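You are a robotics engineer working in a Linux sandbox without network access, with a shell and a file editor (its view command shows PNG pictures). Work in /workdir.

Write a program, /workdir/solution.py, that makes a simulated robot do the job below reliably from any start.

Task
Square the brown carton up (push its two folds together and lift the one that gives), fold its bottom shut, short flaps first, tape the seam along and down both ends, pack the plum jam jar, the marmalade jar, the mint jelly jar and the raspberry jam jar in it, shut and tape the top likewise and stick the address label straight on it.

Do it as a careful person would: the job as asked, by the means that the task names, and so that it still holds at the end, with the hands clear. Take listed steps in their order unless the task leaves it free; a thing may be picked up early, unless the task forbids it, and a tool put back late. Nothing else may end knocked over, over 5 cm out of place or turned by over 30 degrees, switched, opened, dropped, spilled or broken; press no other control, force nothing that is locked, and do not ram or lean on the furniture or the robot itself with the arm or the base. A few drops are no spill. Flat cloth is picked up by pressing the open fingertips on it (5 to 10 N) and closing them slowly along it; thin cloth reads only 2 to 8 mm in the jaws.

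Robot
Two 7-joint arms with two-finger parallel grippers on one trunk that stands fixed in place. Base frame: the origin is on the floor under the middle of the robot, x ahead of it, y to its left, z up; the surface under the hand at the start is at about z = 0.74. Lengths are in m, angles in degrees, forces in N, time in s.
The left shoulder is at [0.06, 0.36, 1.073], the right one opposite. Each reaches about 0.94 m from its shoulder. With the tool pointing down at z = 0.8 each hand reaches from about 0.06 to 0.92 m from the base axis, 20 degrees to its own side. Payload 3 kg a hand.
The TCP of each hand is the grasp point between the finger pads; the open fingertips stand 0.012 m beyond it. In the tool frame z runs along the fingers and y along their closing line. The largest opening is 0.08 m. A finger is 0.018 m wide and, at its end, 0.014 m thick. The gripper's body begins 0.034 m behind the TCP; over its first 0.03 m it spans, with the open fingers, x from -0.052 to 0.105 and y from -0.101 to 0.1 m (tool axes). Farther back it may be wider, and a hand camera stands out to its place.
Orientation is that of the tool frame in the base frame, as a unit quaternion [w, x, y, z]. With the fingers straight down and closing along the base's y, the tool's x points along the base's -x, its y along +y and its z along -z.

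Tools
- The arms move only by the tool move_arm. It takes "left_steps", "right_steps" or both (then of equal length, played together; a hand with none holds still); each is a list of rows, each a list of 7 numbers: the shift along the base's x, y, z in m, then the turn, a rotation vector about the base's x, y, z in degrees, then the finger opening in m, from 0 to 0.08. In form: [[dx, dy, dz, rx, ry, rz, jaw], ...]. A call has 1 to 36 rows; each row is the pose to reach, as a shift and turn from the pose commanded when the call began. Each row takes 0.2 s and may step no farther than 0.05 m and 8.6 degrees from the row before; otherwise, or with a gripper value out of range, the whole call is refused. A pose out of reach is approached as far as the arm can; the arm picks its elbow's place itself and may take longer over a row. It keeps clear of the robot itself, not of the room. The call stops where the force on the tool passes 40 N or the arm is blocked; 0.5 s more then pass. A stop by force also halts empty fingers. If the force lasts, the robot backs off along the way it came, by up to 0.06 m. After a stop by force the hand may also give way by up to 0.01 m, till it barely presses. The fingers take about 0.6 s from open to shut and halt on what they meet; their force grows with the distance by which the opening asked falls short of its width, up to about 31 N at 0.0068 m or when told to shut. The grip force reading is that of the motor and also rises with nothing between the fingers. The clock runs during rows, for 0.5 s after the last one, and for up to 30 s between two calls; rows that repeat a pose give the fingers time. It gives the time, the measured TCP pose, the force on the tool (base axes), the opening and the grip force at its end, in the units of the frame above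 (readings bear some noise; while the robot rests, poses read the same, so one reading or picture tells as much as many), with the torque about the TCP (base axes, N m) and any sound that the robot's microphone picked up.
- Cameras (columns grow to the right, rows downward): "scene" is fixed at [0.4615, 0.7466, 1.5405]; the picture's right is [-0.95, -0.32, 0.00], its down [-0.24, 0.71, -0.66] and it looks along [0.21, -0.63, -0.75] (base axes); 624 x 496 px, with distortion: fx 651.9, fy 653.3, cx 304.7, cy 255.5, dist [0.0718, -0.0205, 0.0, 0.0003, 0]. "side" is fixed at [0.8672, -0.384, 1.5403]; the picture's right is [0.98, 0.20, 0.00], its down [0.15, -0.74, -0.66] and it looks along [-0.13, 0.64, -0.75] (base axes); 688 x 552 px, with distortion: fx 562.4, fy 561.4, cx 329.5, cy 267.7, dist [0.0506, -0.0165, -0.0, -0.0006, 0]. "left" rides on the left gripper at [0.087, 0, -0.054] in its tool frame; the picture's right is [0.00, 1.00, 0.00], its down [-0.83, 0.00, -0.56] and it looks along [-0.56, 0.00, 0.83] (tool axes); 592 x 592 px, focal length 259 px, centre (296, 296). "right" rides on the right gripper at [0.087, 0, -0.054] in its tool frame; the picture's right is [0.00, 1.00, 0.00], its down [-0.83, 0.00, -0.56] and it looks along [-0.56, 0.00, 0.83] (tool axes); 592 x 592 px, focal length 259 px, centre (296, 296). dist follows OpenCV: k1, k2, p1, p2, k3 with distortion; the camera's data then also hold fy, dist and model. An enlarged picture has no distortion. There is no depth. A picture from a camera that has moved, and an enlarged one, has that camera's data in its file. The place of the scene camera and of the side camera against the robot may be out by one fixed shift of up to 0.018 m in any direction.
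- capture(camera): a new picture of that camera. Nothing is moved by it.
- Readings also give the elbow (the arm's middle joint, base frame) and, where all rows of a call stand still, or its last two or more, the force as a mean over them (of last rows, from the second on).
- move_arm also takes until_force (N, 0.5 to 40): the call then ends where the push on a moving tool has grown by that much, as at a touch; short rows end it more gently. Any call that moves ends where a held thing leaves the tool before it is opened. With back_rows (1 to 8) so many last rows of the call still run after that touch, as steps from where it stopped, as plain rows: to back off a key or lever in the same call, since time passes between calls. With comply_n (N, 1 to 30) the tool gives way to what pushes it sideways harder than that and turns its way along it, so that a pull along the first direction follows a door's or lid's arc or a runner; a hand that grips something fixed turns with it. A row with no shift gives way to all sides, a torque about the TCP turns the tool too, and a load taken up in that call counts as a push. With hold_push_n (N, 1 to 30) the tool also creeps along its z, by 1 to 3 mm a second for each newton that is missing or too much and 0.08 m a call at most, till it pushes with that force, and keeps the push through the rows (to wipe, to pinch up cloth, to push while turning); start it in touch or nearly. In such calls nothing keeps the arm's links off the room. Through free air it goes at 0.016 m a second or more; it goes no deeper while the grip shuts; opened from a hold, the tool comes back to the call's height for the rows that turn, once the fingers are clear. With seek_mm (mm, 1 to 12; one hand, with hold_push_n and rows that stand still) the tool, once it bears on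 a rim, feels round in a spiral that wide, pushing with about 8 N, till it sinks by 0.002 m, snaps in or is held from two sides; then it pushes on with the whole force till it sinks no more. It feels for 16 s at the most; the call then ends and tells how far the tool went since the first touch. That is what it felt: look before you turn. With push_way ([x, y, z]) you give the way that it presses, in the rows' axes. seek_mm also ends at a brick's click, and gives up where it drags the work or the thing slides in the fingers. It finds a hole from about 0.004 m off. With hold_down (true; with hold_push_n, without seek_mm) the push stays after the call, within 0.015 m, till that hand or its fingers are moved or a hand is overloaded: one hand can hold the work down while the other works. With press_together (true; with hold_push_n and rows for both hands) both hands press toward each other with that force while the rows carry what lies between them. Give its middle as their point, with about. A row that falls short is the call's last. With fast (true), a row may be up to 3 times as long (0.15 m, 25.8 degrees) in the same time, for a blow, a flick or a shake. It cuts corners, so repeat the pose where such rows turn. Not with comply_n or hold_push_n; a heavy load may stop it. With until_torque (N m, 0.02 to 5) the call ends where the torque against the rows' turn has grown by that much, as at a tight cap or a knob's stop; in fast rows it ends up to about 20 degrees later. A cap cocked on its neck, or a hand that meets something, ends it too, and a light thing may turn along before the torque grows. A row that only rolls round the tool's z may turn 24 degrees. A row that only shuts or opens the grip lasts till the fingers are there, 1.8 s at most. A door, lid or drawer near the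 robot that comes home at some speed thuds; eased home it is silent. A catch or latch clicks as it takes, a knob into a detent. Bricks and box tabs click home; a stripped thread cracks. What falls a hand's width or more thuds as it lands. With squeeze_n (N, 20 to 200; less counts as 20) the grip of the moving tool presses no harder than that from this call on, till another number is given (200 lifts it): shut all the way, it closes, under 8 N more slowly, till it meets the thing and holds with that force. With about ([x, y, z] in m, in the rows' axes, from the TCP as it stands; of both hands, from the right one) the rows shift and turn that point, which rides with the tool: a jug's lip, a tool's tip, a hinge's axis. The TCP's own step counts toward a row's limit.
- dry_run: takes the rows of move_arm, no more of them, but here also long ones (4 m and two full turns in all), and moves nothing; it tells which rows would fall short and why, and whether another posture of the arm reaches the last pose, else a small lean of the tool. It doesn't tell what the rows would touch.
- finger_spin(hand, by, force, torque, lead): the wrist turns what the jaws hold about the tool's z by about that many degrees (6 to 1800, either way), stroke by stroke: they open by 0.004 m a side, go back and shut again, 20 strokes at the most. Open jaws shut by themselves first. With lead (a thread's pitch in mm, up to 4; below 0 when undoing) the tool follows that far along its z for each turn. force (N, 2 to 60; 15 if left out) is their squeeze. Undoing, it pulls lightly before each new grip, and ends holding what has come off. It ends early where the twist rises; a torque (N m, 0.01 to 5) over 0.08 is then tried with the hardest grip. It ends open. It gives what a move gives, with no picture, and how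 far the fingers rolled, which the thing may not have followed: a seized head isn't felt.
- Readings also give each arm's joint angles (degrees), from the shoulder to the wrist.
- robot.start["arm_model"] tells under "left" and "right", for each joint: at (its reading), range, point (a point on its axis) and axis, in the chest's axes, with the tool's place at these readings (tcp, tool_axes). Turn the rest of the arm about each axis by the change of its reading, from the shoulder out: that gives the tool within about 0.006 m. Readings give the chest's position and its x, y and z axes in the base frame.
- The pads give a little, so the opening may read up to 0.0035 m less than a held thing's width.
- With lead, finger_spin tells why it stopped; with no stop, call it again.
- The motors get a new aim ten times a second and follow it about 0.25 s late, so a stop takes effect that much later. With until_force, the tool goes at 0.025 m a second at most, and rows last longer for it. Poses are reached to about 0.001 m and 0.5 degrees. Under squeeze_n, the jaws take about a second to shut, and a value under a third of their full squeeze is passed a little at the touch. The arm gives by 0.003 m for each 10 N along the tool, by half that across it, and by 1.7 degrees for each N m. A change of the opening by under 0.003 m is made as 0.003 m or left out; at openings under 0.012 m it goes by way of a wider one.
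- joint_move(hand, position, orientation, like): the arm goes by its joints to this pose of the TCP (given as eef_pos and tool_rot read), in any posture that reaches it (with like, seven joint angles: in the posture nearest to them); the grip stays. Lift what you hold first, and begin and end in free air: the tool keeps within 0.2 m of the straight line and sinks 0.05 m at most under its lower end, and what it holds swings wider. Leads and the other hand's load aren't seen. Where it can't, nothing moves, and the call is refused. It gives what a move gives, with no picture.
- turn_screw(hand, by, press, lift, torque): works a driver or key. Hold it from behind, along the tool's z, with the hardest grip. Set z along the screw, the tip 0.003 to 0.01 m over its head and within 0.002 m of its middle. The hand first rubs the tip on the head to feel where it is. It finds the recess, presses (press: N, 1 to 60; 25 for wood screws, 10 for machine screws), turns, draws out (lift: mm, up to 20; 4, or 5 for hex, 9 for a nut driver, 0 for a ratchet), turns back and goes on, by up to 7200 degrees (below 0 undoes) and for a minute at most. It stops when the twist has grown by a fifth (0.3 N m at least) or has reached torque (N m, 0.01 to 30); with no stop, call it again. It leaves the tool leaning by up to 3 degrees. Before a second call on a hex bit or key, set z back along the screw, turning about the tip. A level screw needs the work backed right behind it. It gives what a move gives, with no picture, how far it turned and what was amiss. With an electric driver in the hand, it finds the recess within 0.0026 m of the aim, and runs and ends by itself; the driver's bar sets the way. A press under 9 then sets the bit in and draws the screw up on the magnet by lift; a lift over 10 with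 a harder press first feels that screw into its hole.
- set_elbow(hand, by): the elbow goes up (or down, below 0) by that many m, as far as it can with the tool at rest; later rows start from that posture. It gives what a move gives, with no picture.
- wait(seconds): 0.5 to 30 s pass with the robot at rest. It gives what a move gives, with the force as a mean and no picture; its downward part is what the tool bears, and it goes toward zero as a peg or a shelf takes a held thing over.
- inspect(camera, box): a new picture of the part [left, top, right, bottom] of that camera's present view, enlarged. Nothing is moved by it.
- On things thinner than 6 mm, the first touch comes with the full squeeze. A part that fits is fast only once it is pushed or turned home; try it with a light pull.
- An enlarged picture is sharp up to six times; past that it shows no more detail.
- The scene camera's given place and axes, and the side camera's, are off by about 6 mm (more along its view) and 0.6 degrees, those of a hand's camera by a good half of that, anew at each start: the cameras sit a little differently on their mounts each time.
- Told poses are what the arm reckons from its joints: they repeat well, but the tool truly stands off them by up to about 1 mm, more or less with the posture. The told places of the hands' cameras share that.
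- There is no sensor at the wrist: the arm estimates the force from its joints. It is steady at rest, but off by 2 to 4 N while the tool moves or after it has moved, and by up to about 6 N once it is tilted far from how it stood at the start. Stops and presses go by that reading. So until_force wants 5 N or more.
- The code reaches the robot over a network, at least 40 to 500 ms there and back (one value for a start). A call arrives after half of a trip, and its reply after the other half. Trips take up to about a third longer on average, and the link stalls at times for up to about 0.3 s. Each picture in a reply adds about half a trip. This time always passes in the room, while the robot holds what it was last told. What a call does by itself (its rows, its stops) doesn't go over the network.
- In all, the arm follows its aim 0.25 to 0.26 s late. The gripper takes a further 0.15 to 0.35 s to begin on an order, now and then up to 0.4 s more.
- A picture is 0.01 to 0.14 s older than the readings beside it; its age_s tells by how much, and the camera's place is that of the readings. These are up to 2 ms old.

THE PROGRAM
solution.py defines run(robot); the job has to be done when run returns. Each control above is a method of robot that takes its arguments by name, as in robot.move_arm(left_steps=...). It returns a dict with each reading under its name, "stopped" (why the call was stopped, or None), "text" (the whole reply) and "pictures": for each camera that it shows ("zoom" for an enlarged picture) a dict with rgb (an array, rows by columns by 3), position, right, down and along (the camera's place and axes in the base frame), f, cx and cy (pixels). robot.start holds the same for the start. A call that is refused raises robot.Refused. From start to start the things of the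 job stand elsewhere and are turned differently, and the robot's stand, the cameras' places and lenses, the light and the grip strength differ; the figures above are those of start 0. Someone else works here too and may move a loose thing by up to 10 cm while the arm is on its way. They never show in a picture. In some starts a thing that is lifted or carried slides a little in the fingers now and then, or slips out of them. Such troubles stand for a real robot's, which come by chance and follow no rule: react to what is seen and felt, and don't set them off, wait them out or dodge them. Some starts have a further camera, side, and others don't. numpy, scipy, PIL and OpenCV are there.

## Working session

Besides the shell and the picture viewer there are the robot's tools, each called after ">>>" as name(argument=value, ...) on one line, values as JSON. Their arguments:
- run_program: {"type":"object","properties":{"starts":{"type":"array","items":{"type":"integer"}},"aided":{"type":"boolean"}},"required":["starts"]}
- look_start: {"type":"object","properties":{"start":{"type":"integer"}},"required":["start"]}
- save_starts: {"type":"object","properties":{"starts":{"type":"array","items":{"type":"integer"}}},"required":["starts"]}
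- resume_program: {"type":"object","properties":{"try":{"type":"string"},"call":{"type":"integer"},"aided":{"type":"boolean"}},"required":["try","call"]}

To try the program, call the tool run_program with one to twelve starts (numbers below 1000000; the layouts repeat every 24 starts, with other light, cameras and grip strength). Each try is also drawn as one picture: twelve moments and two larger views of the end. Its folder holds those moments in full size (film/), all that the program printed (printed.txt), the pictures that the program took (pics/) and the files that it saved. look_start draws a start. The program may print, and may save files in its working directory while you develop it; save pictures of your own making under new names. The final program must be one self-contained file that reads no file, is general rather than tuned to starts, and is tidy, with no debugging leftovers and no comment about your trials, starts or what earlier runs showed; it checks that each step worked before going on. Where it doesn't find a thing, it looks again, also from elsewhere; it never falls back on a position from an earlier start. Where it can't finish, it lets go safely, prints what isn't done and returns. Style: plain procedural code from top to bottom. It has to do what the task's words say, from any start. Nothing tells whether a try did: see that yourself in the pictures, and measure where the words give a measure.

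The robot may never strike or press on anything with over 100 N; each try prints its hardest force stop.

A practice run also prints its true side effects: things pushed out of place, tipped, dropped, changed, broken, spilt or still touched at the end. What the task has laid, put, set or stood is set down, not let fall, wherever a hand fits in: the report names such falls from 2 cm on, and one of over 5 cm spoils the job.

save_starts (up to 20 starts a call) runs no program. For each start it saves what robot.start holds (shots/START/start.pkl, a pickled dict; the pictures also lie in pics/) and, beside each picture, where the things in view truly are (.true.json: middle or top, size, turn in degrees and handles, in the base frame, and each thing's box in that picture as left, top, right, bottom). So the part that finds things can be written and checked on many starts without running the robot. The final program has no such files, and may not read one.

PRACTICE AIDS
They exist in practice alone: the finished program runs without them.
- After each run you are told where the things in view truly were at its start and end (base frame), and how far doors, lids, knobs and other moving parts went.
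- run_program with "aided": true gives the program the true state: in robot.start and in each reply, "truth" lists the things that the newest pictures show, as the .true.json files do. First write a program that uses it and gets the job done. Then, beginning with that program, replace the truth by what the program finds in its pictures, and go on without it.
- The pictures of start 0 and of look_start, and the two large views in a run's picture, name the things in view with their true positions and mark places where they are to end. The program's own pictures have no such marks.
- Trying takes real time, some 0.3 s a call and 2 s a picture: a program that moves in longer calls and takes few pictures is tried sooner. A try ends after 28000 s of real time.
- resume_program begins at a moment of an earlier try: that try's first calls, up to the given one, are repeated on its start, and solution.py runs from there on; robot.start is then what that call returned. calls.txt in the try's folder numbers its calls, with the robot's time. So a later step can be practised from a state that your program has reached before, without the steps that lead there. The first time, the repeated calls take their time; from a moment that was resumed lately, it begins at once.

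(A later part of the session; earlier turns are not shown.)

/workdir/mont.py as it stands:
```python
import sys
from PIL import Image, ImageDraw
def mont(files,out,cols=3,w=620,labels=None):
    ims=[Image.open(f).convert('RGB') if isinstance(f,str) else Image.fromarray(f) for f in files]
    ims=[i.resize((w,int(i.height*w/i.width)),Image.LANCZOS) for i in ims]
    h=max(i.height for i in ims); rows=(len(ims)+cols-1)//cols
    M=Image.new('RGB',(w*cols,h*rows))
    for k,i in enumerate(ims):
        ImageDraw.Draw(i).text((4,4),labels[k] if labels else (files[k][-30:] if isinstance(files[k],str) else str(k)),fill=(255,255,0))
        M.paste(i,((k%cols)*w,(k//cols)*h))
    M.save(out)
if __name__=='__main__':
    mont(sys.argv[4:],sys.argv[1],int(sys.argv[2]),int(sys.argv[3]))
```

View /workdir/v/s0.png

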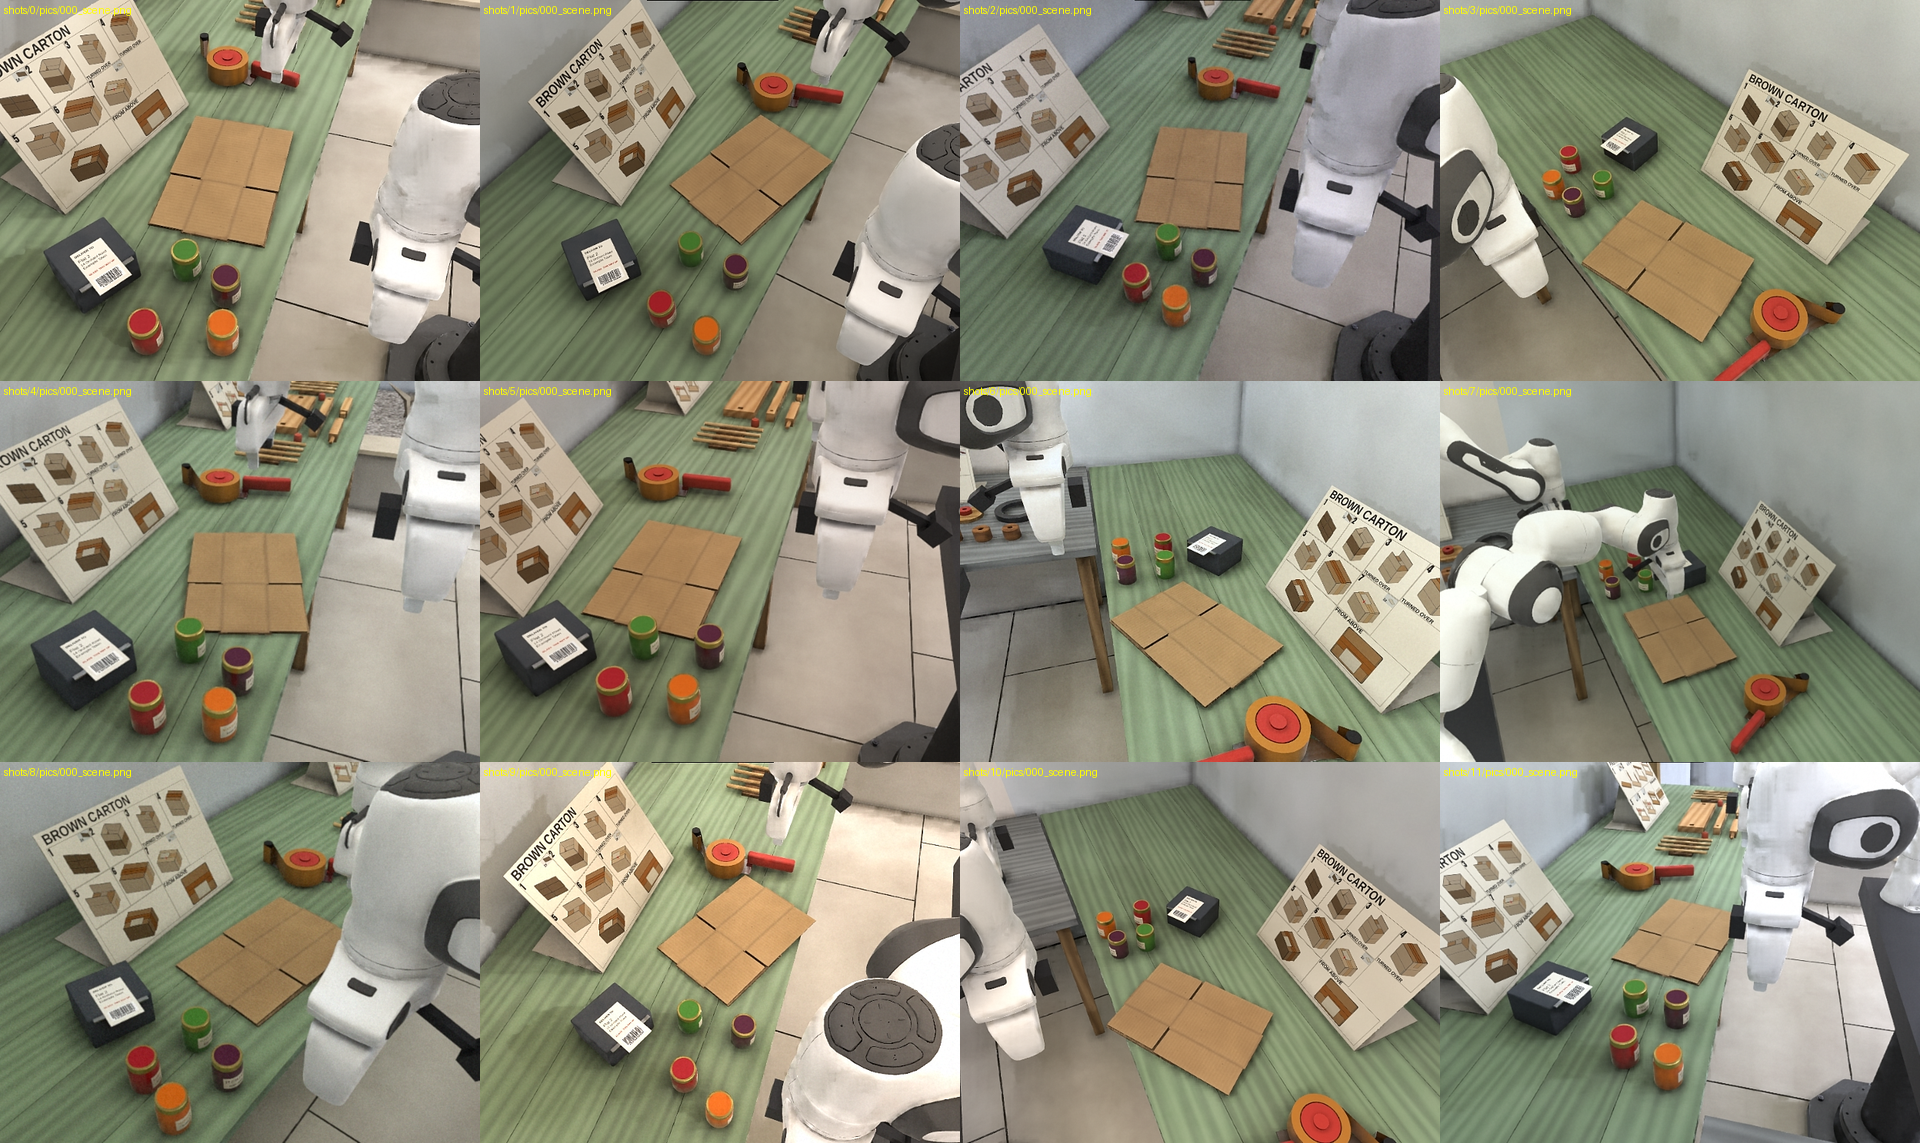

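View /workdir/v/s1.png

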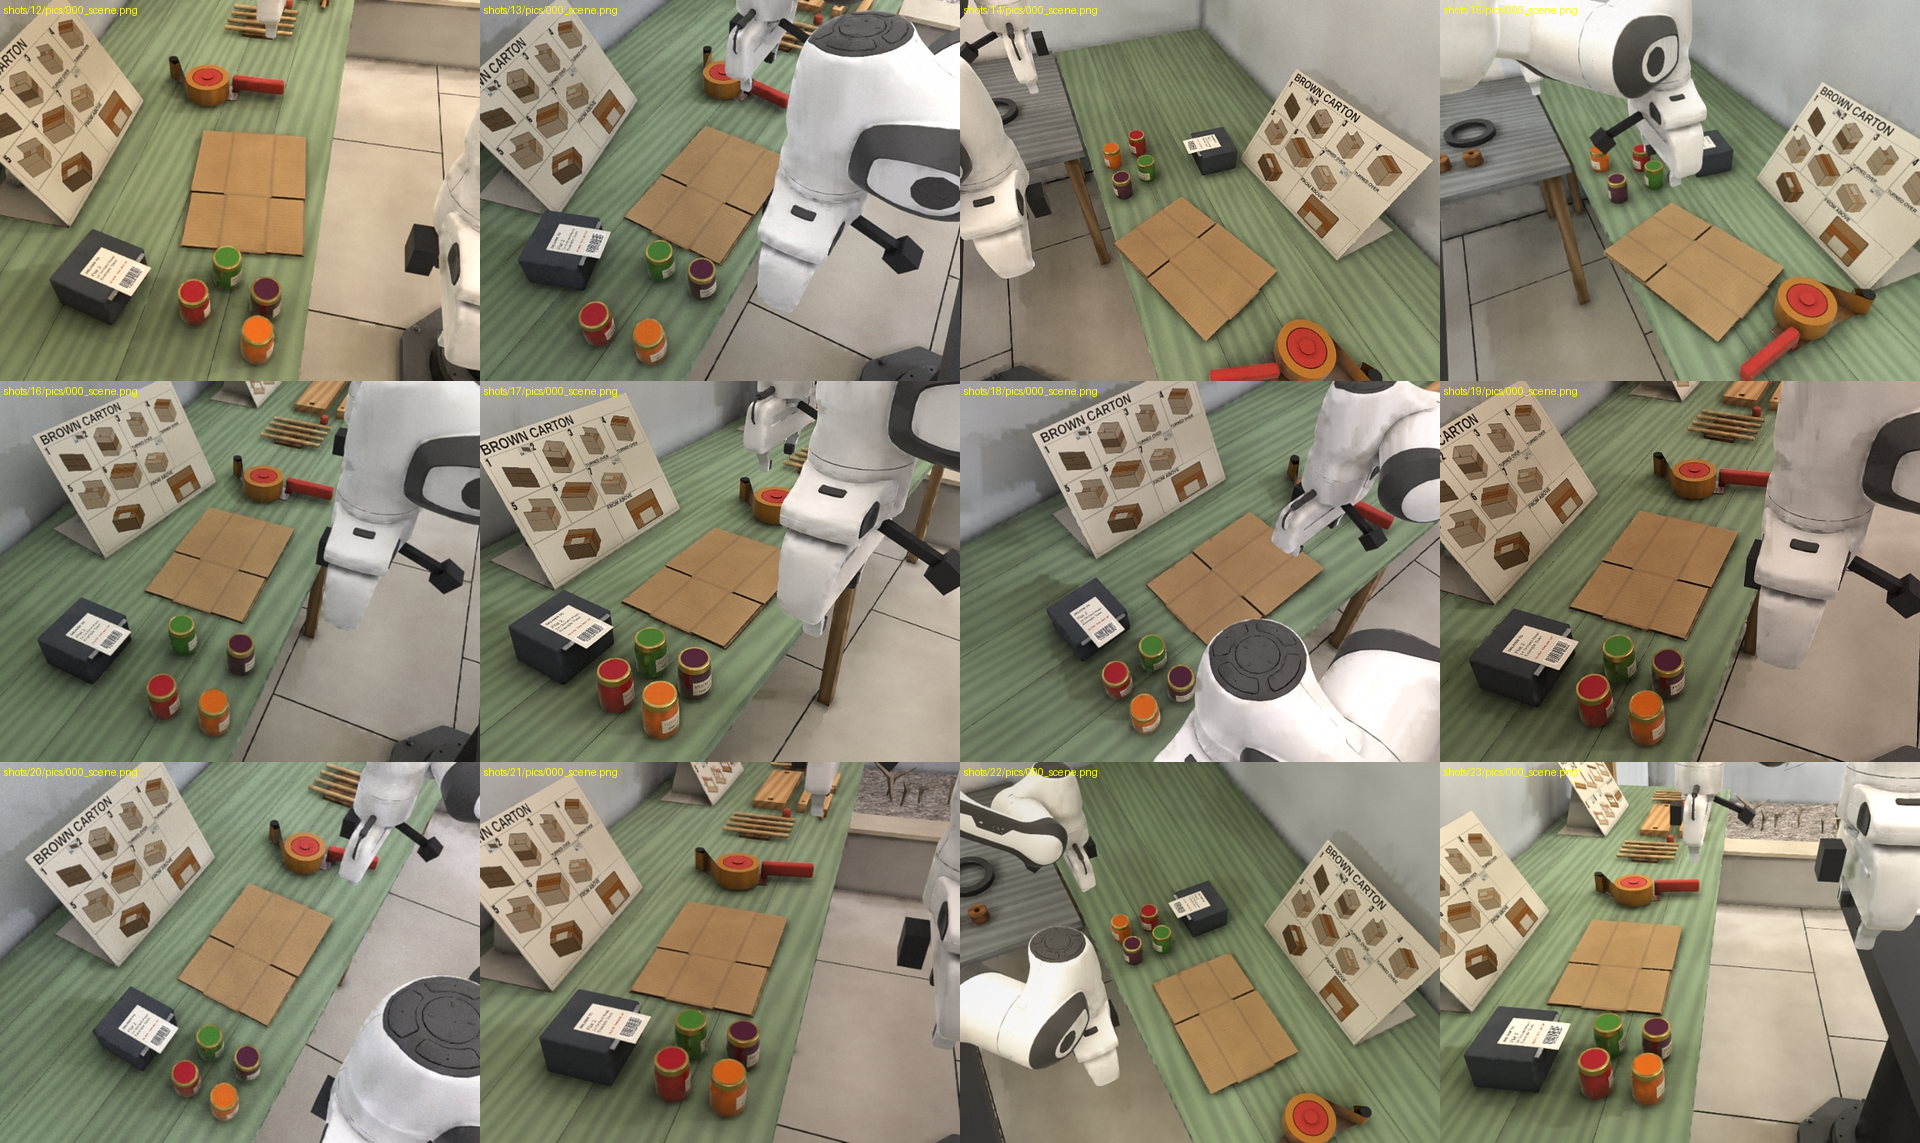

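```bash
cd /workdir; cat > solution.py <<'E'
import numpy as np, json
from PIL import Image
from scipy.spatial.transform import Rotation as Rot
def save(r,name):
    for c,p in r['pictures'].items():
        Image.fromarray(p['rgb']).save(f'{name}_{c}.png')
def run(robot):
    s=robot.start
    print({k:(type(v)) for k,v in s.items()})
    print([m for m in dir(robot) if not m.startswith('_')])
    print(json.dumps(s.get('truth'),indent=0)[:200])
    for t in s['truth'] if isinstance(s['truth'],list) else s['truth'].items(): print(t)
    r=robot.inspect(camera='scene',box=[20,20,280,260]); print(r['text']); print({c:{k:v for k,v in p.items() if k!='rgb'} for c,p in r['pictures'].items()})
    r=robot.inspect(camera='scene',box=[30,30,160,150])
    r=robot.inspect(camera='scene',box=[130,30,260,150])
    r=robot.inspect(camera='scene',box=[50,130,180,250])
    r=robot.inspect(camera='scene',box=[140,100,270,220])
    r=robot.move_arm(right_steps=[[0,-0.04*k,0,0,0,0,0.08] for k in range(1,7)]); print(r['text']); print(list(r['pictures']))
    for t in r['truth'] if isinstance(r['truth'],list) else r['truth'].items(): print(t)
    r=robot.capture(camera='right')
    for t in r['truth'] if isinstance(r['truth'],list) else r['truth'].items(): print(t)
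    r=robot.inspect(camera='right',box=[150,150,450,450])
    r=robot.capture(camera='scene')
    r=robot.capture(camera='side')
E
```

```text
(no output)
```

>>> run_program(starts=[17], aided=true)

```text
start 17: the program ran to its end; ended at 3 s after 10 calls; force stops 0; side effects: none; picture: runs/003_start17/film.png
truly, at the start (base frame, m): brown carton middle [0.74, 0.12, 0.742], turned -90.0 degrees; plum jam jar middle [0.615, 0.32, 0.773], turned -100.0 degrees; brown carton inside top [0.698, 0.12, 0.813], turned -90.0 degrees; marmalade jar middle [0.615, 0.405, 0.773], turned -88.0 degrees; mint jelly jar middle [0.7, 0.32, 0.773], turned -76.0 degrees; raspberry jam jar middle [0.7, 0.405, 0.773], turned -64.0 degrees; address label middle [0.808, 0.37, 0.815], turned -90.0 degrees; brown carton back bottom flap middle [0.656, -0.02, 0.751], turned to 0.0 degrees (shut 90.0, open 0.0); brown carton right bottom flap middle [0.66, -0.05, 0.744], turned to -0.0 degrees (shut 90.0, open 0.0); brown carton back wall middle [0.74, -0.02, 0.751], turned to 178.0 degrees (shut 90.0, open 0.0); brown carton front bottom flap middle [0.656, 0.12, 0.742], turned to 0.0 degrees (shut 90.0, open 0.0); brown carton back top flap middle [0.824, -0.02, 0.751], turned to 0.0 degrees (shut 90.0, open 0.0); brown carton left bottom flap middle [0.66, 0.15, 0.748], turned to 0.0 degrees (shut 90.0, open 0.0); brown carton left wall middle [0.74, 0.15, 0.748], turned to 2.0 degrees (shut 90.0, open 0.0); brown carton front top flap middle [0.824, 0.12, 0.742], turned to 0.0 degrees (shut 90.0, open 0.0); brown carton left top flap middle [0.82, 0.15, 0.748], turned to 0.0 degrees (shut 90.0, open 0.0)
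truly, at the end (base frame, m): brown carton middle [0.74, 0.12, 0.742], turned -90.0 degrees; plum jam jar middle [0.615, 0.32, 0.773], turned -100.0 degrees; brown carton inside top [0.698, 0.12, 0.813], turned -90.0 degrees; marmalade jar middle [0.615, 0.405, 0.773], turned -88.0 degrees; mint jelly jar middle [0.7, 0.32, 0.773], turned -76.0 degrees; raspberry jam jar middle [0.7, 0.405, 0.773], turned -64.0 degrees; address label middle [0.808, 0.37, 0.815], turned -90.0 degrees; red tape gun middle [0.744, -0.286, 0.769], turned 10.0 degrees; brown carton right bottom flap middle [0.66, -0.05, 0.744], turned to -0.0 degrees (shut 90.0, open 0.0); brown carton right wall middle [0.74, -0.05, 0.744], turned to 2.0 degrees (shut 90.0, open 0.0); brown carton back bottom flap middle [0.656, -0.02, 0.751], turned to 0.0 degrees (shut 90.0, open 0.0); brown carton back wall middle [0.74, -0.02, 0.751], turned to 178.0 degrees (shut 90.0, open 0.0); brown carton right top flap middle [0.82, -0.05, 0.744], turned to -0.0 degrees (shut 90.0, open 0.0); brown carton back top flap middle [0.824, -0.02, 0.751], turned to 0.0 degrees (shut 90.0, open 0.0); pressing block middle [0.28, 0.64, 0.758], turned 0.0 degrees; drying rod middle [0.8, -0.557, 0.756], turned -90.0 degrees
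truly, parts that move: brown carton back bottom flap turns from 90 (shut) to 0 (open) degrees: 0 at the start, 0 to 0 on the way, 0 at the end; brown carton right bottom flap turns from 90 (shut) to 0 (open) degrees: -0 at the start, -0 to -0 on the way, -0 at the end; brown carton back wall turns from 90 (shut) to 0 (open) degrees: 178 at the start, 178 to 178 on the way, 178 at the end; brown carton front bottom flap turns from 90 (shut) to 0 (open) degrees: 0 at the start, 0 to 0 on the way, 0 at the end; brown carton back top flap turns from 90 (shut) to 0 (open) degrees: 0 at the start, 0 to 0 on the way, 0 at the end; brown carton left bottom flap turns from 90 (shut) to 0 (open) degrees: 0 at the start, 0 to 0 on the way, 0 at the end; brown carton left wall turns from 90 (shut) to 0 (open) degrees: 2 at the start, 2 to 2 on the way, 2 at the end; brown carton front top flap turns from 90 (shut) to 0 (open) degrees: 0 at the start, 0 to 0 on the way, 0 at the end
: [0.615, 0.32, 0.773], 'size': [0.052, 0.052, 0.067], 'yaw': -100.0, 'tilt': 0, 'foot_top_z': [0.74, 0.807]}
{'name': 'brown carton inside', 'top': [0.698, 0.12, 0.813], 'size': [0.188, 0.128], 'yaw': -90.0}
{'name': 'marmalade jar', 'centre': [0.615, 0.405, 0.773], 'size': [0.052, 0.052, 0.067], 'yaw': -88.0, 'tilt': 0, 'foot_top_z': [0.74, 0.807]}
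{'name': 'mint jelly jar', 'centre': [0.7, 0.32, 0.773], 'size': [0.052, 0.052, 0.067], 'yaw': -76.0, 'tilt': 0, 'foot_top_z': [0.74, 0.807]}
{'name': 'raspberry jam jar', 'centre': [0.7, 0.405, 0.773], 'size': [0.052, 0.052, 0.067], 'yaw': -64.0, 'tilt': 0, 'foot_top_z': [0.74, 0.807]}
{'name': 'address label', 'centre': [0.808, 0.37, 0.815], 'size': [0.06, 0.1, 0.0], 'yaw': -90.0, 'tilt': 0, 'foot_top_z': [0.814, 0.816]}
{'name': 'red tape gun', 'centre': [0.744, -0.286, 0.769], 'size': [0.307, 0.125, 0.058], 'yaw': 10.0, 'tilt': 0, 'foot_top_z': [0.74, 0.798], 'handles': [[0.655, -0.319, 0.769]]}
{'name': 'brown carton right bottom flap', 'centre': [0.66, -0.05, 0.744], 'handles': [[0.633, -0.028, 0.743]], 'moves': 'turns', 'axis': [0.0, 1.0, -0.03], 'pivot': [0.696, -0.05, 0.744], 'now': -0.0, 'shut_open': [90.0, 0.0]}
{'name': 'brown carton right wall', 'centre': [0.74, -0.05, 0.744], 'moves': 'turns', 'axis': [-1.0, 0.0, 0.0], 'pivot': [0.74, 0.02, 0.743], 'now': 2.0, 'shut_open': [90.0, 0.0]}
{'name': 'brown carton back bottom flap', 'centre': [0.656, -0.02, 0.751], 'handles': [[0.629, -0.052, 0.751]], 'moves': 'turns', 'axis': [0.0, -1.0, 0.0], 'pivot': [0.692, -0.02, 0.751], 'now': 0.0, 'shut_open': [90.0, 0.0]}
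{'name': 'brown carton back wall', 'centre': [0.74, -0.02, 0.751], 'moves': 'turns', 'axis': [-1.0, 0.0, 0.0], 'pivot': [0.74, -0.12, 0.749], 'now': 178.0, 'shut_open': [90.0, 0.0]}
{'name': 'brown carton right top flap', 'centre': [0.82, -0.05, 0.744], 'handles': [[0.847, -0.05, 0.744]], 'moves': 'turns', 'axis': [0.0, -1.0, 0.03], 'pivot': [0.784, -0.05, 0.744], 'now': -0.0, 'shut_open': [90.0, 0.0]}
{'name': 'brown carton back top flap', 'centre': [0.824, -0.02, 0.751], 'handles': [[0.851, -0.02, 0.751]], 'moves': 'turns', 'axis': [0.0, 1.0, 0.0], 'pivot': [0.788, -0.02, 0.751], 'now': 0.0, 'shut_open': [90.0, 0.0]}
{'name': 'pressing block', 'centre': [0.28, 0.64, 0.758], 'size': [0.05, 0.048, 0.036], 'yaw': 0.0, 'tilt': 0, 'foot_top_z': [0.74, 0.776]}
{'name': 'drying rod', 'centre': [0.8, -0.557, 0.756], 'size': [0.012, 0.012, 0.2], 'yaw': -90.0, 'tilt': 90, 'foot_top_z': [0.75, 0.762]}
```

```bash
cd /workdir; ls -R runs/003_start17; head -c 5000 runs/003_start17/printed.txt | cut -c1-600 | grep -v "^{'name'"; cat runs/003_start17/calls.txt
```

```text
runs/003_start17:
calls.txt
film
film.png
pics
printed.txt
solution.py

runs/003_start17/film:
00_0s.png
01_0s.png
02_0s.png
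03_3s.png
04_3s.png
05_3s.png
06_3s.png
07_3s.png
08_3s.png
09_3s.png
10_3s.png
11_3s.png

runs/003_start17/pics:
000_left.json
000_left.png
000_right.json
000_right.png
000_scene.json
000_scene.png
000_side.json
000_side.png
001_zoom.json
001_zoom.png
002_zoom.json
002_zoom.png
003_zoom.json
003_zoom.png
004_zoom.json
004_zoom.png
005_zoom.json
005_zoom.png
007_right.json
007_right.png
008_zoom.json
008_zoom.png
009_scene.json
009_scene.png
010_side.json
010_side.png
{'stopped': <class 'NoneType'>, 'text': <class 'str'>, 'time_s': <class 'float'>, 'left_eef_pos': <class 'list'>, 'left_tool_rot': <class 'list'>, 'left_force': <class 'list'>, 'left_torque': <class 'list'>, 'left_width': <class 'float'>, 'left_finger_force': <class 'float'>, 'left_joint angles': <class 'list'>, 'left_elbow': <class 'list'>, 'right_eef_pos': <class 'list'>, 'right_tool_rot': <class 'list'>, 'right_force': <class 'list'>, 'right_torque': <class 'list'>, 'right_width': <class 'float'>, 'right_finger_force': <class 'float'>, 'right_joint angles': <class 'list'>, 'right_elbow': <c
['Refused', 'start']
[
{
"name": "brown carton",
"centre": [
0.74,
0.12,
0.742
],
"size": [
0.2,
0.096,
0.004
],
"yaw": -90.0,
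"tilt": 0,
"foot_top_z": [
0.74,
0.743
]
},
{
"name": "plum jam jar",
"centre": [
0.615,
0.32,
2.09 times; it has an f, cx and cy of its own
{'zoom': {'position': array([0.2769, 0.7785, 1.3552]), 'right': array([-0.835 , -0.5502,  0.    ]), 'down': array([-0.3133,  0.4755, -0.822 ]), 'along': array([ 0.4523, -0.6864, -0.5695]), 'f': 1401.9, 'cx': 631.9, 'cy': 487.2, 'age_s': 0.092}}
time_s: 2.5
left_eef_pos: [0.4072, 0.367, 1.0395]
left_tool_rot: [0.0, 0.0, 1.0, 0.0]
left_force: [0.5, -0.1, -1.9]
left_torque: [-0.13, 0.05, 0.07]
left_width: 0.0799
left_finger_force: 0.1
left_joint angles: [-5.3, -34.4, 4.1, 156.4, 2.8, 58.0, -3.4]
left_elbow: [-0.0502, 0.3439, 1.38]
right_eef_pos: [0.6648, -0.2567, 1.0073]
right_tool_rot: [0.0, -0.002, 1.0, 0.001]
right_force: [0.6, -0.1, 0.8]
right_torque: [0.08, 0.13, 0.05]
right_width: 0.0799
right_finger_force: 0.1
right_joint angles: [10.7, 14.7, -1.2, 108.9, 0.5, 56.4, 9.1]
right_elbow: [0.2168, -0.3321, 1.358]
right joints allow a turn about the tool's z of: [110.0, -220.0]
chest position: [0.0001, 0.0003, 1.0729]
chest axes: [[1.0, -0.0001, -0.0001], [0.0001, 1.0, -0.0003], [0.0001, 0.0003, 1.0]]
[]
1 0.1 s inspect
2 0.2 s inspect
3 0.4 s inspect
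4 0.5 s inspect
5 0.6 s inspect
6 2.5 s move_arm
7 2.5 s capture
8 2.7 s inspect
9 2.8 s capture
10 3.0 s capture
```

```bash
cd /workdir; P=runs/003_start17/pics; python3 mont.py v/a.png 3 640 $P/001_zoom.png $P/002_zoom.png $P/003_zoom.png $P/004_zoom.png $P/005_zoom.png $P/007_right.png
```

```text
(no output)
```

View /workdir/v/a.png

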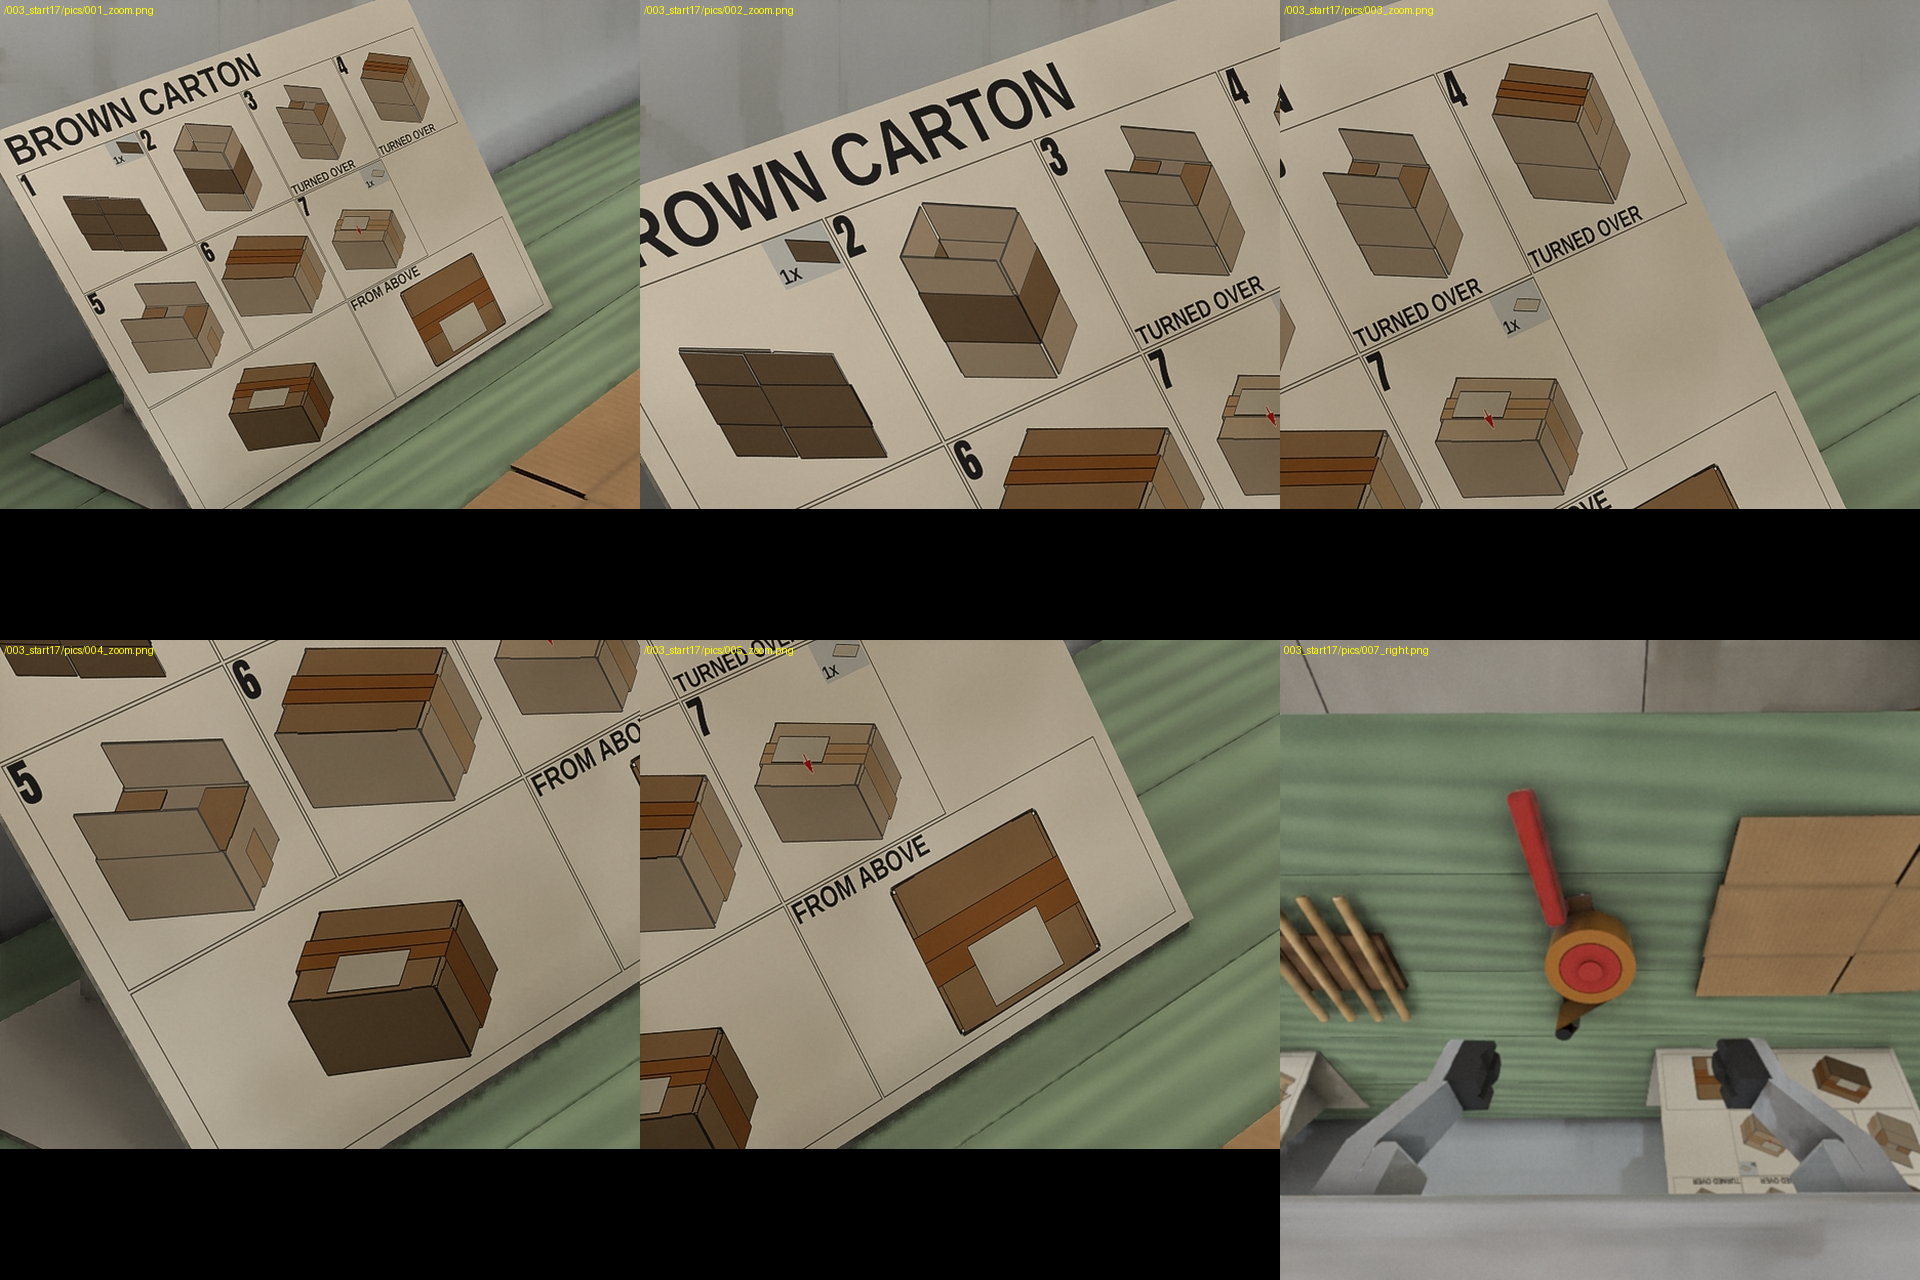

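```bash
cd /workdir; mkdir -p src; cat > src/base.py <<'E'
import numpy as np, json, cv2
from PIL import Image
from scipy.spatial.transform import Rotation as Rot
np.set_printoptions(precision=4,suppress=True,linewidth=160)
A=lambda *a: np.array(a,float)
class G: pass
g=G()
DOWN=np.diag([-1.,1.,-1.])
def rv(x,y,z): return Rot.from_rotvec([x,y,z],degrees=True).as_matrix()
def Rx(a): return rv(a,0,0)
def Ry(a): return rv(0,a,0)
def Rz(a): return rv(0,0,a)
def unit(v): v=np.asarray(v,float); return v/np.linalg.norm(v)
def frame(z,x=None,y=None):
    z=unit(z)
    if x is not None:
        x=unit(np.asarray(x,float)-z*np.dot(x,z)); y=np.cross(z,x)
    else:
        y=unit(np.asarray(y,float)-z*np.dot(y,z)); x=np.cross(y,z)
    return np.c_[x,y,z]
def q2R(q): return Rot.from_quat([q[1],q[2],q[3],q[0]]).as_matrix()
def R2q(R):
    q=Rot.from_matrix(R).as_quat(); return [float(q[3]),float(q[0]),float(q[1]),float(q[2])]
def pos(h): return np.array(g.r[h+'_eef_pos'])
def rot(h): return q2R(g.r[h+'_tool_rot'])
def force(h): return np.array(g.r[h+'_force'])
def init(robot):
    g.robot=robot; g.r=robot.start
    if 'left_eef_pos' not in g.r: g.r=robot.wait(seconds=0.5)
    g.cmd={h:[pos(h),rot(h),min(0.08,max(0,g.r[h+'_width']))] for h in('left','right')}
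def take(r):
    if 'left_eef_pos' in r: g.r=r
    return r
def sync(h): g.cmd[h][0]=pos(h); g.cmd[h][1]=rot(h)
def line(a,b,n):
    w=Rot.from_matrix(b[1]@a[1].T).as_rotvec()
    return [(a[0]+(b[0]-a[0])*k/n,Rot.from_rotvec(w*k/n).as_matrix()@a[1],b[2]) for k in range(1,n+1)]
def nrows(a,b,v,w):
    return max(1,int(np.ceil(max(np.linalg.norm(b[0]-a[0])/v,np.degrees(Rot.from_matrix(b[1]@a[1].T).magnitude())/w)-1e-9)))
def play(paths,**kw):
    n=len(next(iter(paths.values())))
    for i in range(0,n,36):
        args={}
        for h,p in paths.items():
            c=g.cmd[h]
            args[h+'_steps']=[[*map(float,P-c[0]),*map(float,Rot.from_matrix(R@c[1].T).as_rotvec(degrees=True)),float(np.clip(j,0,0.08))] for P,R,j in p[i:i+36]]
        r=take(g.robot.move_arm(**args,**kw))
        for h,p in paths.items(): g.cmd[h]=list(p[min(i+36,n)-1])
        if r['stopped']:
            print('  STOP',r['stopped'])
            for h in paths: sync(h)
            return r
    return r
def fill(h,t,prev=None):
    c=prev or g.cmd[h]
    t=tuple(t)+(None,)*(3-len(t))
    return [c[k] if t[k] is None else (np.asarray(t[k],float) if k<2 else t[k]) for k in range(3)]
def go(left=None,right=None,v=0.045,w=8,hold=0,**kw):
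    T={h:(t if isinstance(t,list) else [t]) for h,t in(('left',left),('right',right)) if t is not None}
    paths={h:[] for h in T}; cur={h:g.cmd[h] for h in T}
    for k in range(max(len(t) for t in T.values())):
        nx={h:fill(h,T[h][min(k,len(T[h])-1)],cur[h]) for h in T}
        n=max(nrows(cur[h],nx[h],v,w) for h in T)
        for h in T: paths[h]+=line(cur[h],nx[h],n)
        cur=nx
    for h in T: paths[h]+=[paths[h][-1]]*hold
    return play(paths,**kw)
def mv(h,p=None,R=None,j=None,**kw): return go(**{h:(p,R,j)},**kw)
def jm(h,p,R,like=None):
    kw={} if like is None else {'like':[float(x) for x in like]}
    r=take(g.robot.joint_move(hand=h,position=[float(x) for x in p],orientation=R2q(R),**kw)); sync(h); return r
def st(tag=''):
    r=g.r
    for h in('left','right'):
        print(tag,h[0],f"t={r['time_s']}",pos(h),'err',((pos(h)-g.cmd[h][0])*1000).round(1),round(np.degrees(Rot.from_matrix(rot(h)@g.cmd[h][1].T).magnitude()),1),'F',r[h+'_force'],'T',r[h+'_torque'],'w',r[h+'_width'],r[h+'_finger_force'],'q',r[h+'_joint angles'])
    for l in r['text'].split('\n'):
        if not l.startswith(('time_s','left_','right_','chest','left joints','right joints')): print('   #',l)
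def cap(c):
    r=g.robot.capture(camera=c); g.truth={t['name']:t for t in r.get('truth') or []}; return r['pictures'][c]
def project(pic,P):
    d=np.asarray(P,float)-pic['position']
    x,y,z=d@pic['right'],d@pic['down'],d@pic['along']
    x,y=x/z,y/z
    if 'dist' in pic:
        k1,k2,p1,p2,k3=pic['dist']; r2=x*x+y*y; s=1+k1*r2+k2*r2*r2+k3*r2**3
        x,y=x*s+2*p1*x*y+p2*(r2+2*x*x),y*s+p1*(r2+2*y*y)+2*p2*x*y
    return np.stack([pic['f']*x+pic['cx'],pic.get('fy',pic['f'])*y+pic['cy']],-1)
def zoom(c,P,half):
    pic=g.pics[c] if c in('scene','side') and c in getattr(g,'pics',{}) else cap(c)
    if c in('scene','side'):
        g.pics=getattr(g,'pics',{}); g.pics[c]=pic
    u=project(pic,P); h=half*pic['f']/np.dot(np.asarray(P)-pic['position'],pic['along'])
    H,W=pic['rgb'].shape[:2]
    b=[int(max(0,u[0]-h)),int(max(0,u[1]-h*H/W)),int(min(W,u[0]+h)),int(min(H,u[1]+h*H/W))]
    try: r=g.robot.inspect(camera=c,box=b)
    except Exception as e: print('zoom',e); return None
    g.truth={t['name']:t for t in r.get('truth') or []}
    return r['pictures']['zoom']
def view_pose(target,cam,up=(0,0,1)):
    al=unit(np.asarray(target)-np.asarray(cam)); rt=unit(np.cross(al,up)); dn=np.cross(al,rt)
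    R=np.c_[rt,dn,al]@np.array([[0,1,0],[-0.827,0,-0.562],[-0.562,0,0.827]])
    R=Rot.from_matrix(R).as_matrix()
    return np.asarray(cam)-R@A(0.087,0,-0.054),R
def tr(*keys):
    for n,t in g.truth.items():
        if any(k in n for k in keys):
            print('   T',n,{k:v for k,v in t.items() if k not in('name','box','moves','shut_open')})
E
cat > mk.sh <<'E'
#!/bin/bash
cd /workdir; cat "$@" > solution.py; python3 -m py_compile solution.py && echo built
E
chmod +x mk.sh
cat > src/e1.py <<'E'
def run(robot):
    init(robot)
    c=A(0.76,-0.285,0.77)
    mv('right',A(0.76,-0.28,0.92),Ry(30)@DOWN); st(); cap('right'); tr('gun')
    zoom('right',c,0.17)
    for az in (0,-60,-100,60,100):
        R=Rz(az)@Ry(-5)@DOWN
        p=c-R@A(0.087,0,-0.054)-0.24*R@A(-.562,0,.827)
        mv('right',p,R); st(); zoom('right',c,0.15)
    mv('right',A(0.6,-0.3,1.05),DOWN)
    zoom('scene',c,0.17); zoom('side',c,0.17)
    zoom('scene',A(0.82,0.37,0.8),0.1); zoom('side',A(0.82,0.37,0.8),0.1)
    zoom('scene',A(0.74,0.18,0.75),0.12); zoom('side',A(0.74,-0.08,0.75),0.12)
E
./mk.sh src/base.py src/e1.py
```

```text
built
```

>>> run_program(starts=[17], aided=true)

```text
start 17: the program ran to its end; ended at 20 s after 28 calls; force stops 0; side effects: none; picture: runs/004_start17/film.png
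truly, at the start (base frame, m): brown carton middle [0.74, 0.12, 0.742], turned -90.0 degrees; plum jam jar middle [0.615, 0.32, 0.773], turned -100.0 degrees; brown carton inside top [0.698, 0.12, 0.813], turned -90.0 degrees; marmalade jar middle [0.615, 0.405, 0.773], turned -88.0 degrees; mint jelly jar middle [0.7, 0.32, 0.773], turned -76.0 degrees; raspberry jam jar middle [0.7, 0.405, 0.773], turned -64.0 degrees; address label middle [0.808, 0.37, 0.815], turned -90.0 degrees; brown carton back bottom flap middle [0.656, -0.02, 0.751], turned to 0.0 degrees (shut 90.0, open 0.0); brown carton right bottom flap middle [0.66, -0.05, 0.744], turned to -0.0 degrees (shut 90.0, open 0.0); brown carton back wall middle [0.74, -0.02, 0.751], turned to 178.0 degrees (shut 90.0, open 0.0); brown carton front bottom flap middle [0.656, 0.12, 0.742], turned to 0.0 degrees (shut 90.0, open 0.0); brown carton back top flap middle [0.824, -0.02, 0.751], turned to 0.0 degrees (shut 90.0, open 0.0); brown carton left bottom flap middle [0.66, 0.15, 0.748], turned to 0.0 degrees (shut 90.0, open 0.0); brown carton left wall middle [0.74, 0.15, 0.748], turned to 2.0 degrees (shut 90.0, open 0.0); brown carton front top flap middle [0.824, 0.12, 0.742], turned to 0.0 degrees (shut 90.0, open 0.0); brown carton left top flap middle [0.82, 0.15, 0.748], turned to 0.0 degrees (shut 90.0, open 0.0)
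truly, at the end (base frame, m): brown carton middle [0.74, 0.12, 0.742], turned -90.0 degrees; plum jam jar middle [0.615, 0.32, 0.773], turned -100.0 degrees; brown carton inside top [0.698, 0.12, 0.813], turned -90.0 degrees; marmalade jar middle [0.615, 0.405, 0.773], turned -88.0 degrees; mint jelly jar middle [0.7, 0.32, 0.773], turned -76.0 degrees; raspberry jam jar middle [0.7, 0.405, 0.773], turned -64.0 degrees; address label middle [0.808, 0.37, 0.815], turned -90.0 degrees; red tape gun middle [0.744, -0.286, 0.769], turned 10.0 degrees; brown carton right bottom flap middle [0.66, -0.05, 0.744], turned to -0.0 degrees (shut 90.0, open 0.0); brown carton back bottom flap middle [0.656, -0.02, 0.751], turned to 0.0 degrees (shut 90.0, open 0.0); pressing block middle [0.28, 0.64, 0.758], turned 0.0 degrees; brown carton right wall middle [0.74, -0.05, 0.744], turned to 2.0 degrees (shut 90.0, open 0.0); brown carton back wall middle [0.74, -0.02, 0.751], turned to 178.0 degrees (shut 90.0, open 0.0); brown carton left bottom flap middle [0.66, 0.15, 0.748], turned to 0.0 degrees (shut 90.0, open 0.0)
truly, parts that move: brown carton back bottom flap turns from 90 (shut) to 0 (open) degrees: 0 at the start, 0 to 0 on the way, 0 at the end; brown carton right bottom flap turns from 90 (shut) to 0 (open) degrees: -0 at the start, -0 to -0 on the way, -0 at the end; brown carton back wall turns from 90 (shut) to 0 (open) degrees: 178 at the start, 178 to 178 on the way, 178 at the end; brown carton front bottom flap turns from 90 (shut) to 0 (open) degrees: 0 at the start, 0 to 0 on the way, 0 at the end; brown carton back top flap turns from 90 (shut) to 0 (open) degrees: 0 at the start, 0 to 0 on the way, 0 at the end; brown carton left bottom flap turns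 from 90 (shut) to 0 (open) degrees: 0 at the start, 0 to 0 on the way, 0 at the end; brown carton left wall turns from 90 (shut) to 0 (open) degrees: 2 at the start, 2 to 2 on the way, 2 at the end; brown carton front top flap turns from 90 (shut) to 0 (open) degrees: 0 at the start, 0 to 0 on the way, 0 at the end
 l t=2.2 [0.4072 0.3667 1.0396] err [ 0.1 -0.2  0. ] 0.0 F [0.2, 0.6, 0.9] T [-0.18, 0.09, 0.1] w 0.0799 0.1 q [-5.3, -34.4, 4.1, 156.4, 2.7, 58.0, -3.4]
 r t=2.2 [ 0.751  -0.2593  0.9266] err [-9.  20.7  6.6] 2.5 F [0.5, 0.5, 0.4] T [0.03, 0.17, 0.0] w 0.0799 0.0 q [6.7, 68.9, 2.0, 27.2, 1.7, 111.2, 7.8]
   # right hand out of reach, approached as far as the arm can: row 7 (row 7: the arm is stretched; short by 0.024 m and 2.0 degrees)
   T red tape gun {'centre': [0.744, -0.286, 0.769], 'size': [0.307, 0.125, 0.058], 'yaw': 10.0, 'tilt': 0, 'foot_top_z': [0.74, 0.798], 'handles': [[0.655, -0.319, 0.769]]}
 l t=4.6 [0.4073 0.3668 1.0396] err [ 0.2 -0.1  0. ] 0.0 F [-0.7, -0.8, 0.2] T [0.02, 0.07, 0.11] w 0.0799 0.1 q [-5.3, -34.4, 4.1, 156.4, 2.8, 58.0, -3.4]
 r t=4.6 [ 0.6907 -0.2639  0.9171] err [-9.  21.1  7.3] 2.5 F [0.1, 0.8, -0.5] T [0.08, 0.32, 0.14] w 0.0799 0.1 q [8.2, 22.9, 0.6, 113.4, -2.7, 36.3, 11.0]
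 l t=7.0 [0.407  0.3668 1.0397] err [-0.1 -0.1  0.1] 0.0 F [0.0, -1.1, 0.0] T [0.02, 0.03, 0.2] w 0.0799 0.1 q [-5.3, -34.4, 4.1, 156.4, 2.7, 58.0, -3.4]
 r t=7.0 [ 0.7208 -0.2126  0.9169] err [-9.1 20.2  7.1] 2.5 F [0.6, -0.8, -0.4] T [0.27, 0.27, 0.02] w 0.0799 0.1 q [25.9, 31.8, -13.6, 98.6, -0.2, 48.4, 74.6]
 l t=9.0 [0.4071 0.3669 1.0396] err [0. 0. 0.] 0.0 F [0.2, -0.8, -0.1] T [0.0, 0.08, 0.14] w 0.0799 0.1 q [-5.3, -34.4, 4.1, 156.4, 2.7, 58.0, -3.4]
 r t=9.0 [ 0.761  -0.2042  0.9161] err [-9.5 21.4  6.3] 2.5 F [-0.7, -0.3, 0.3] T [-0.16, 0.19, 0.05] w 0.0799 0.0 q [28.2, 43.0, -19.2, 79.8, 7.0, 62.3, 110.3]
 l t=14.0 [0.4072 0.3667 1.0396] err [ 0.1 -0.2  0. ] 0.0 F [0.8, -1.3, -0.1] T [-0.06, 0.15, 0.1] w 0.0799 0.0 q [-5.3, -34.4, 4.1, 156.4, 2.8, 58.0, -3.4]
 r t=14.0 [ 0.7206 -0.3165  0.9167] err [-9.3 20.7  6.9] 2.4 F [-2.1, 1.2, -0.3] T [-0.01, -0.01, 0.08] w 0.0799 0.0 q [-10.4, 28.6, 14.4, 104.4, -0.7, 43.9, -57.4]
 l t=15.9 [0.4069 0.3669 1.0396] err [-0.2  0.   0. ] 0.0 F [0.6, -0.8, -0.2] T [-0.05, 0.1, 0.09] w 0.0799 0.1 q [-5.3, -34.4, 4.1, 156.4, 2.7, 58.0, -3.4]
 r t=15.9 [ 0.7611 -0.3236  0.9167] err [-9.4 20.8  6.9] 2.4 F [-0.2, 0.5, 1.2] T [-0.12, 0.33, -0.04] w 0.0799 0.0 q [-15.1, 38.8, 20.7, 87.9, -6.6, 56.5, -95.0]
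```

```bash
cd /workdir; P=runs/004_start17/pics; ls $P | grep zoom.png; python3 mont.py v/a.png 3 640 $(ls $P/*zoom.png | head -6);  python3 mont.py v/b.png 3 640 $(ls $P/*zoom.png | tail -6)
```

```text
004_zoom.png
007_zoom.png
011_zoom.png
014_zoom.png
018_zoom.png
021_zoom.png
025_zoom.png
027_zoom.png
028_zoom.png
029_zoom.png
030_zoom.png
031_zoom.png
```

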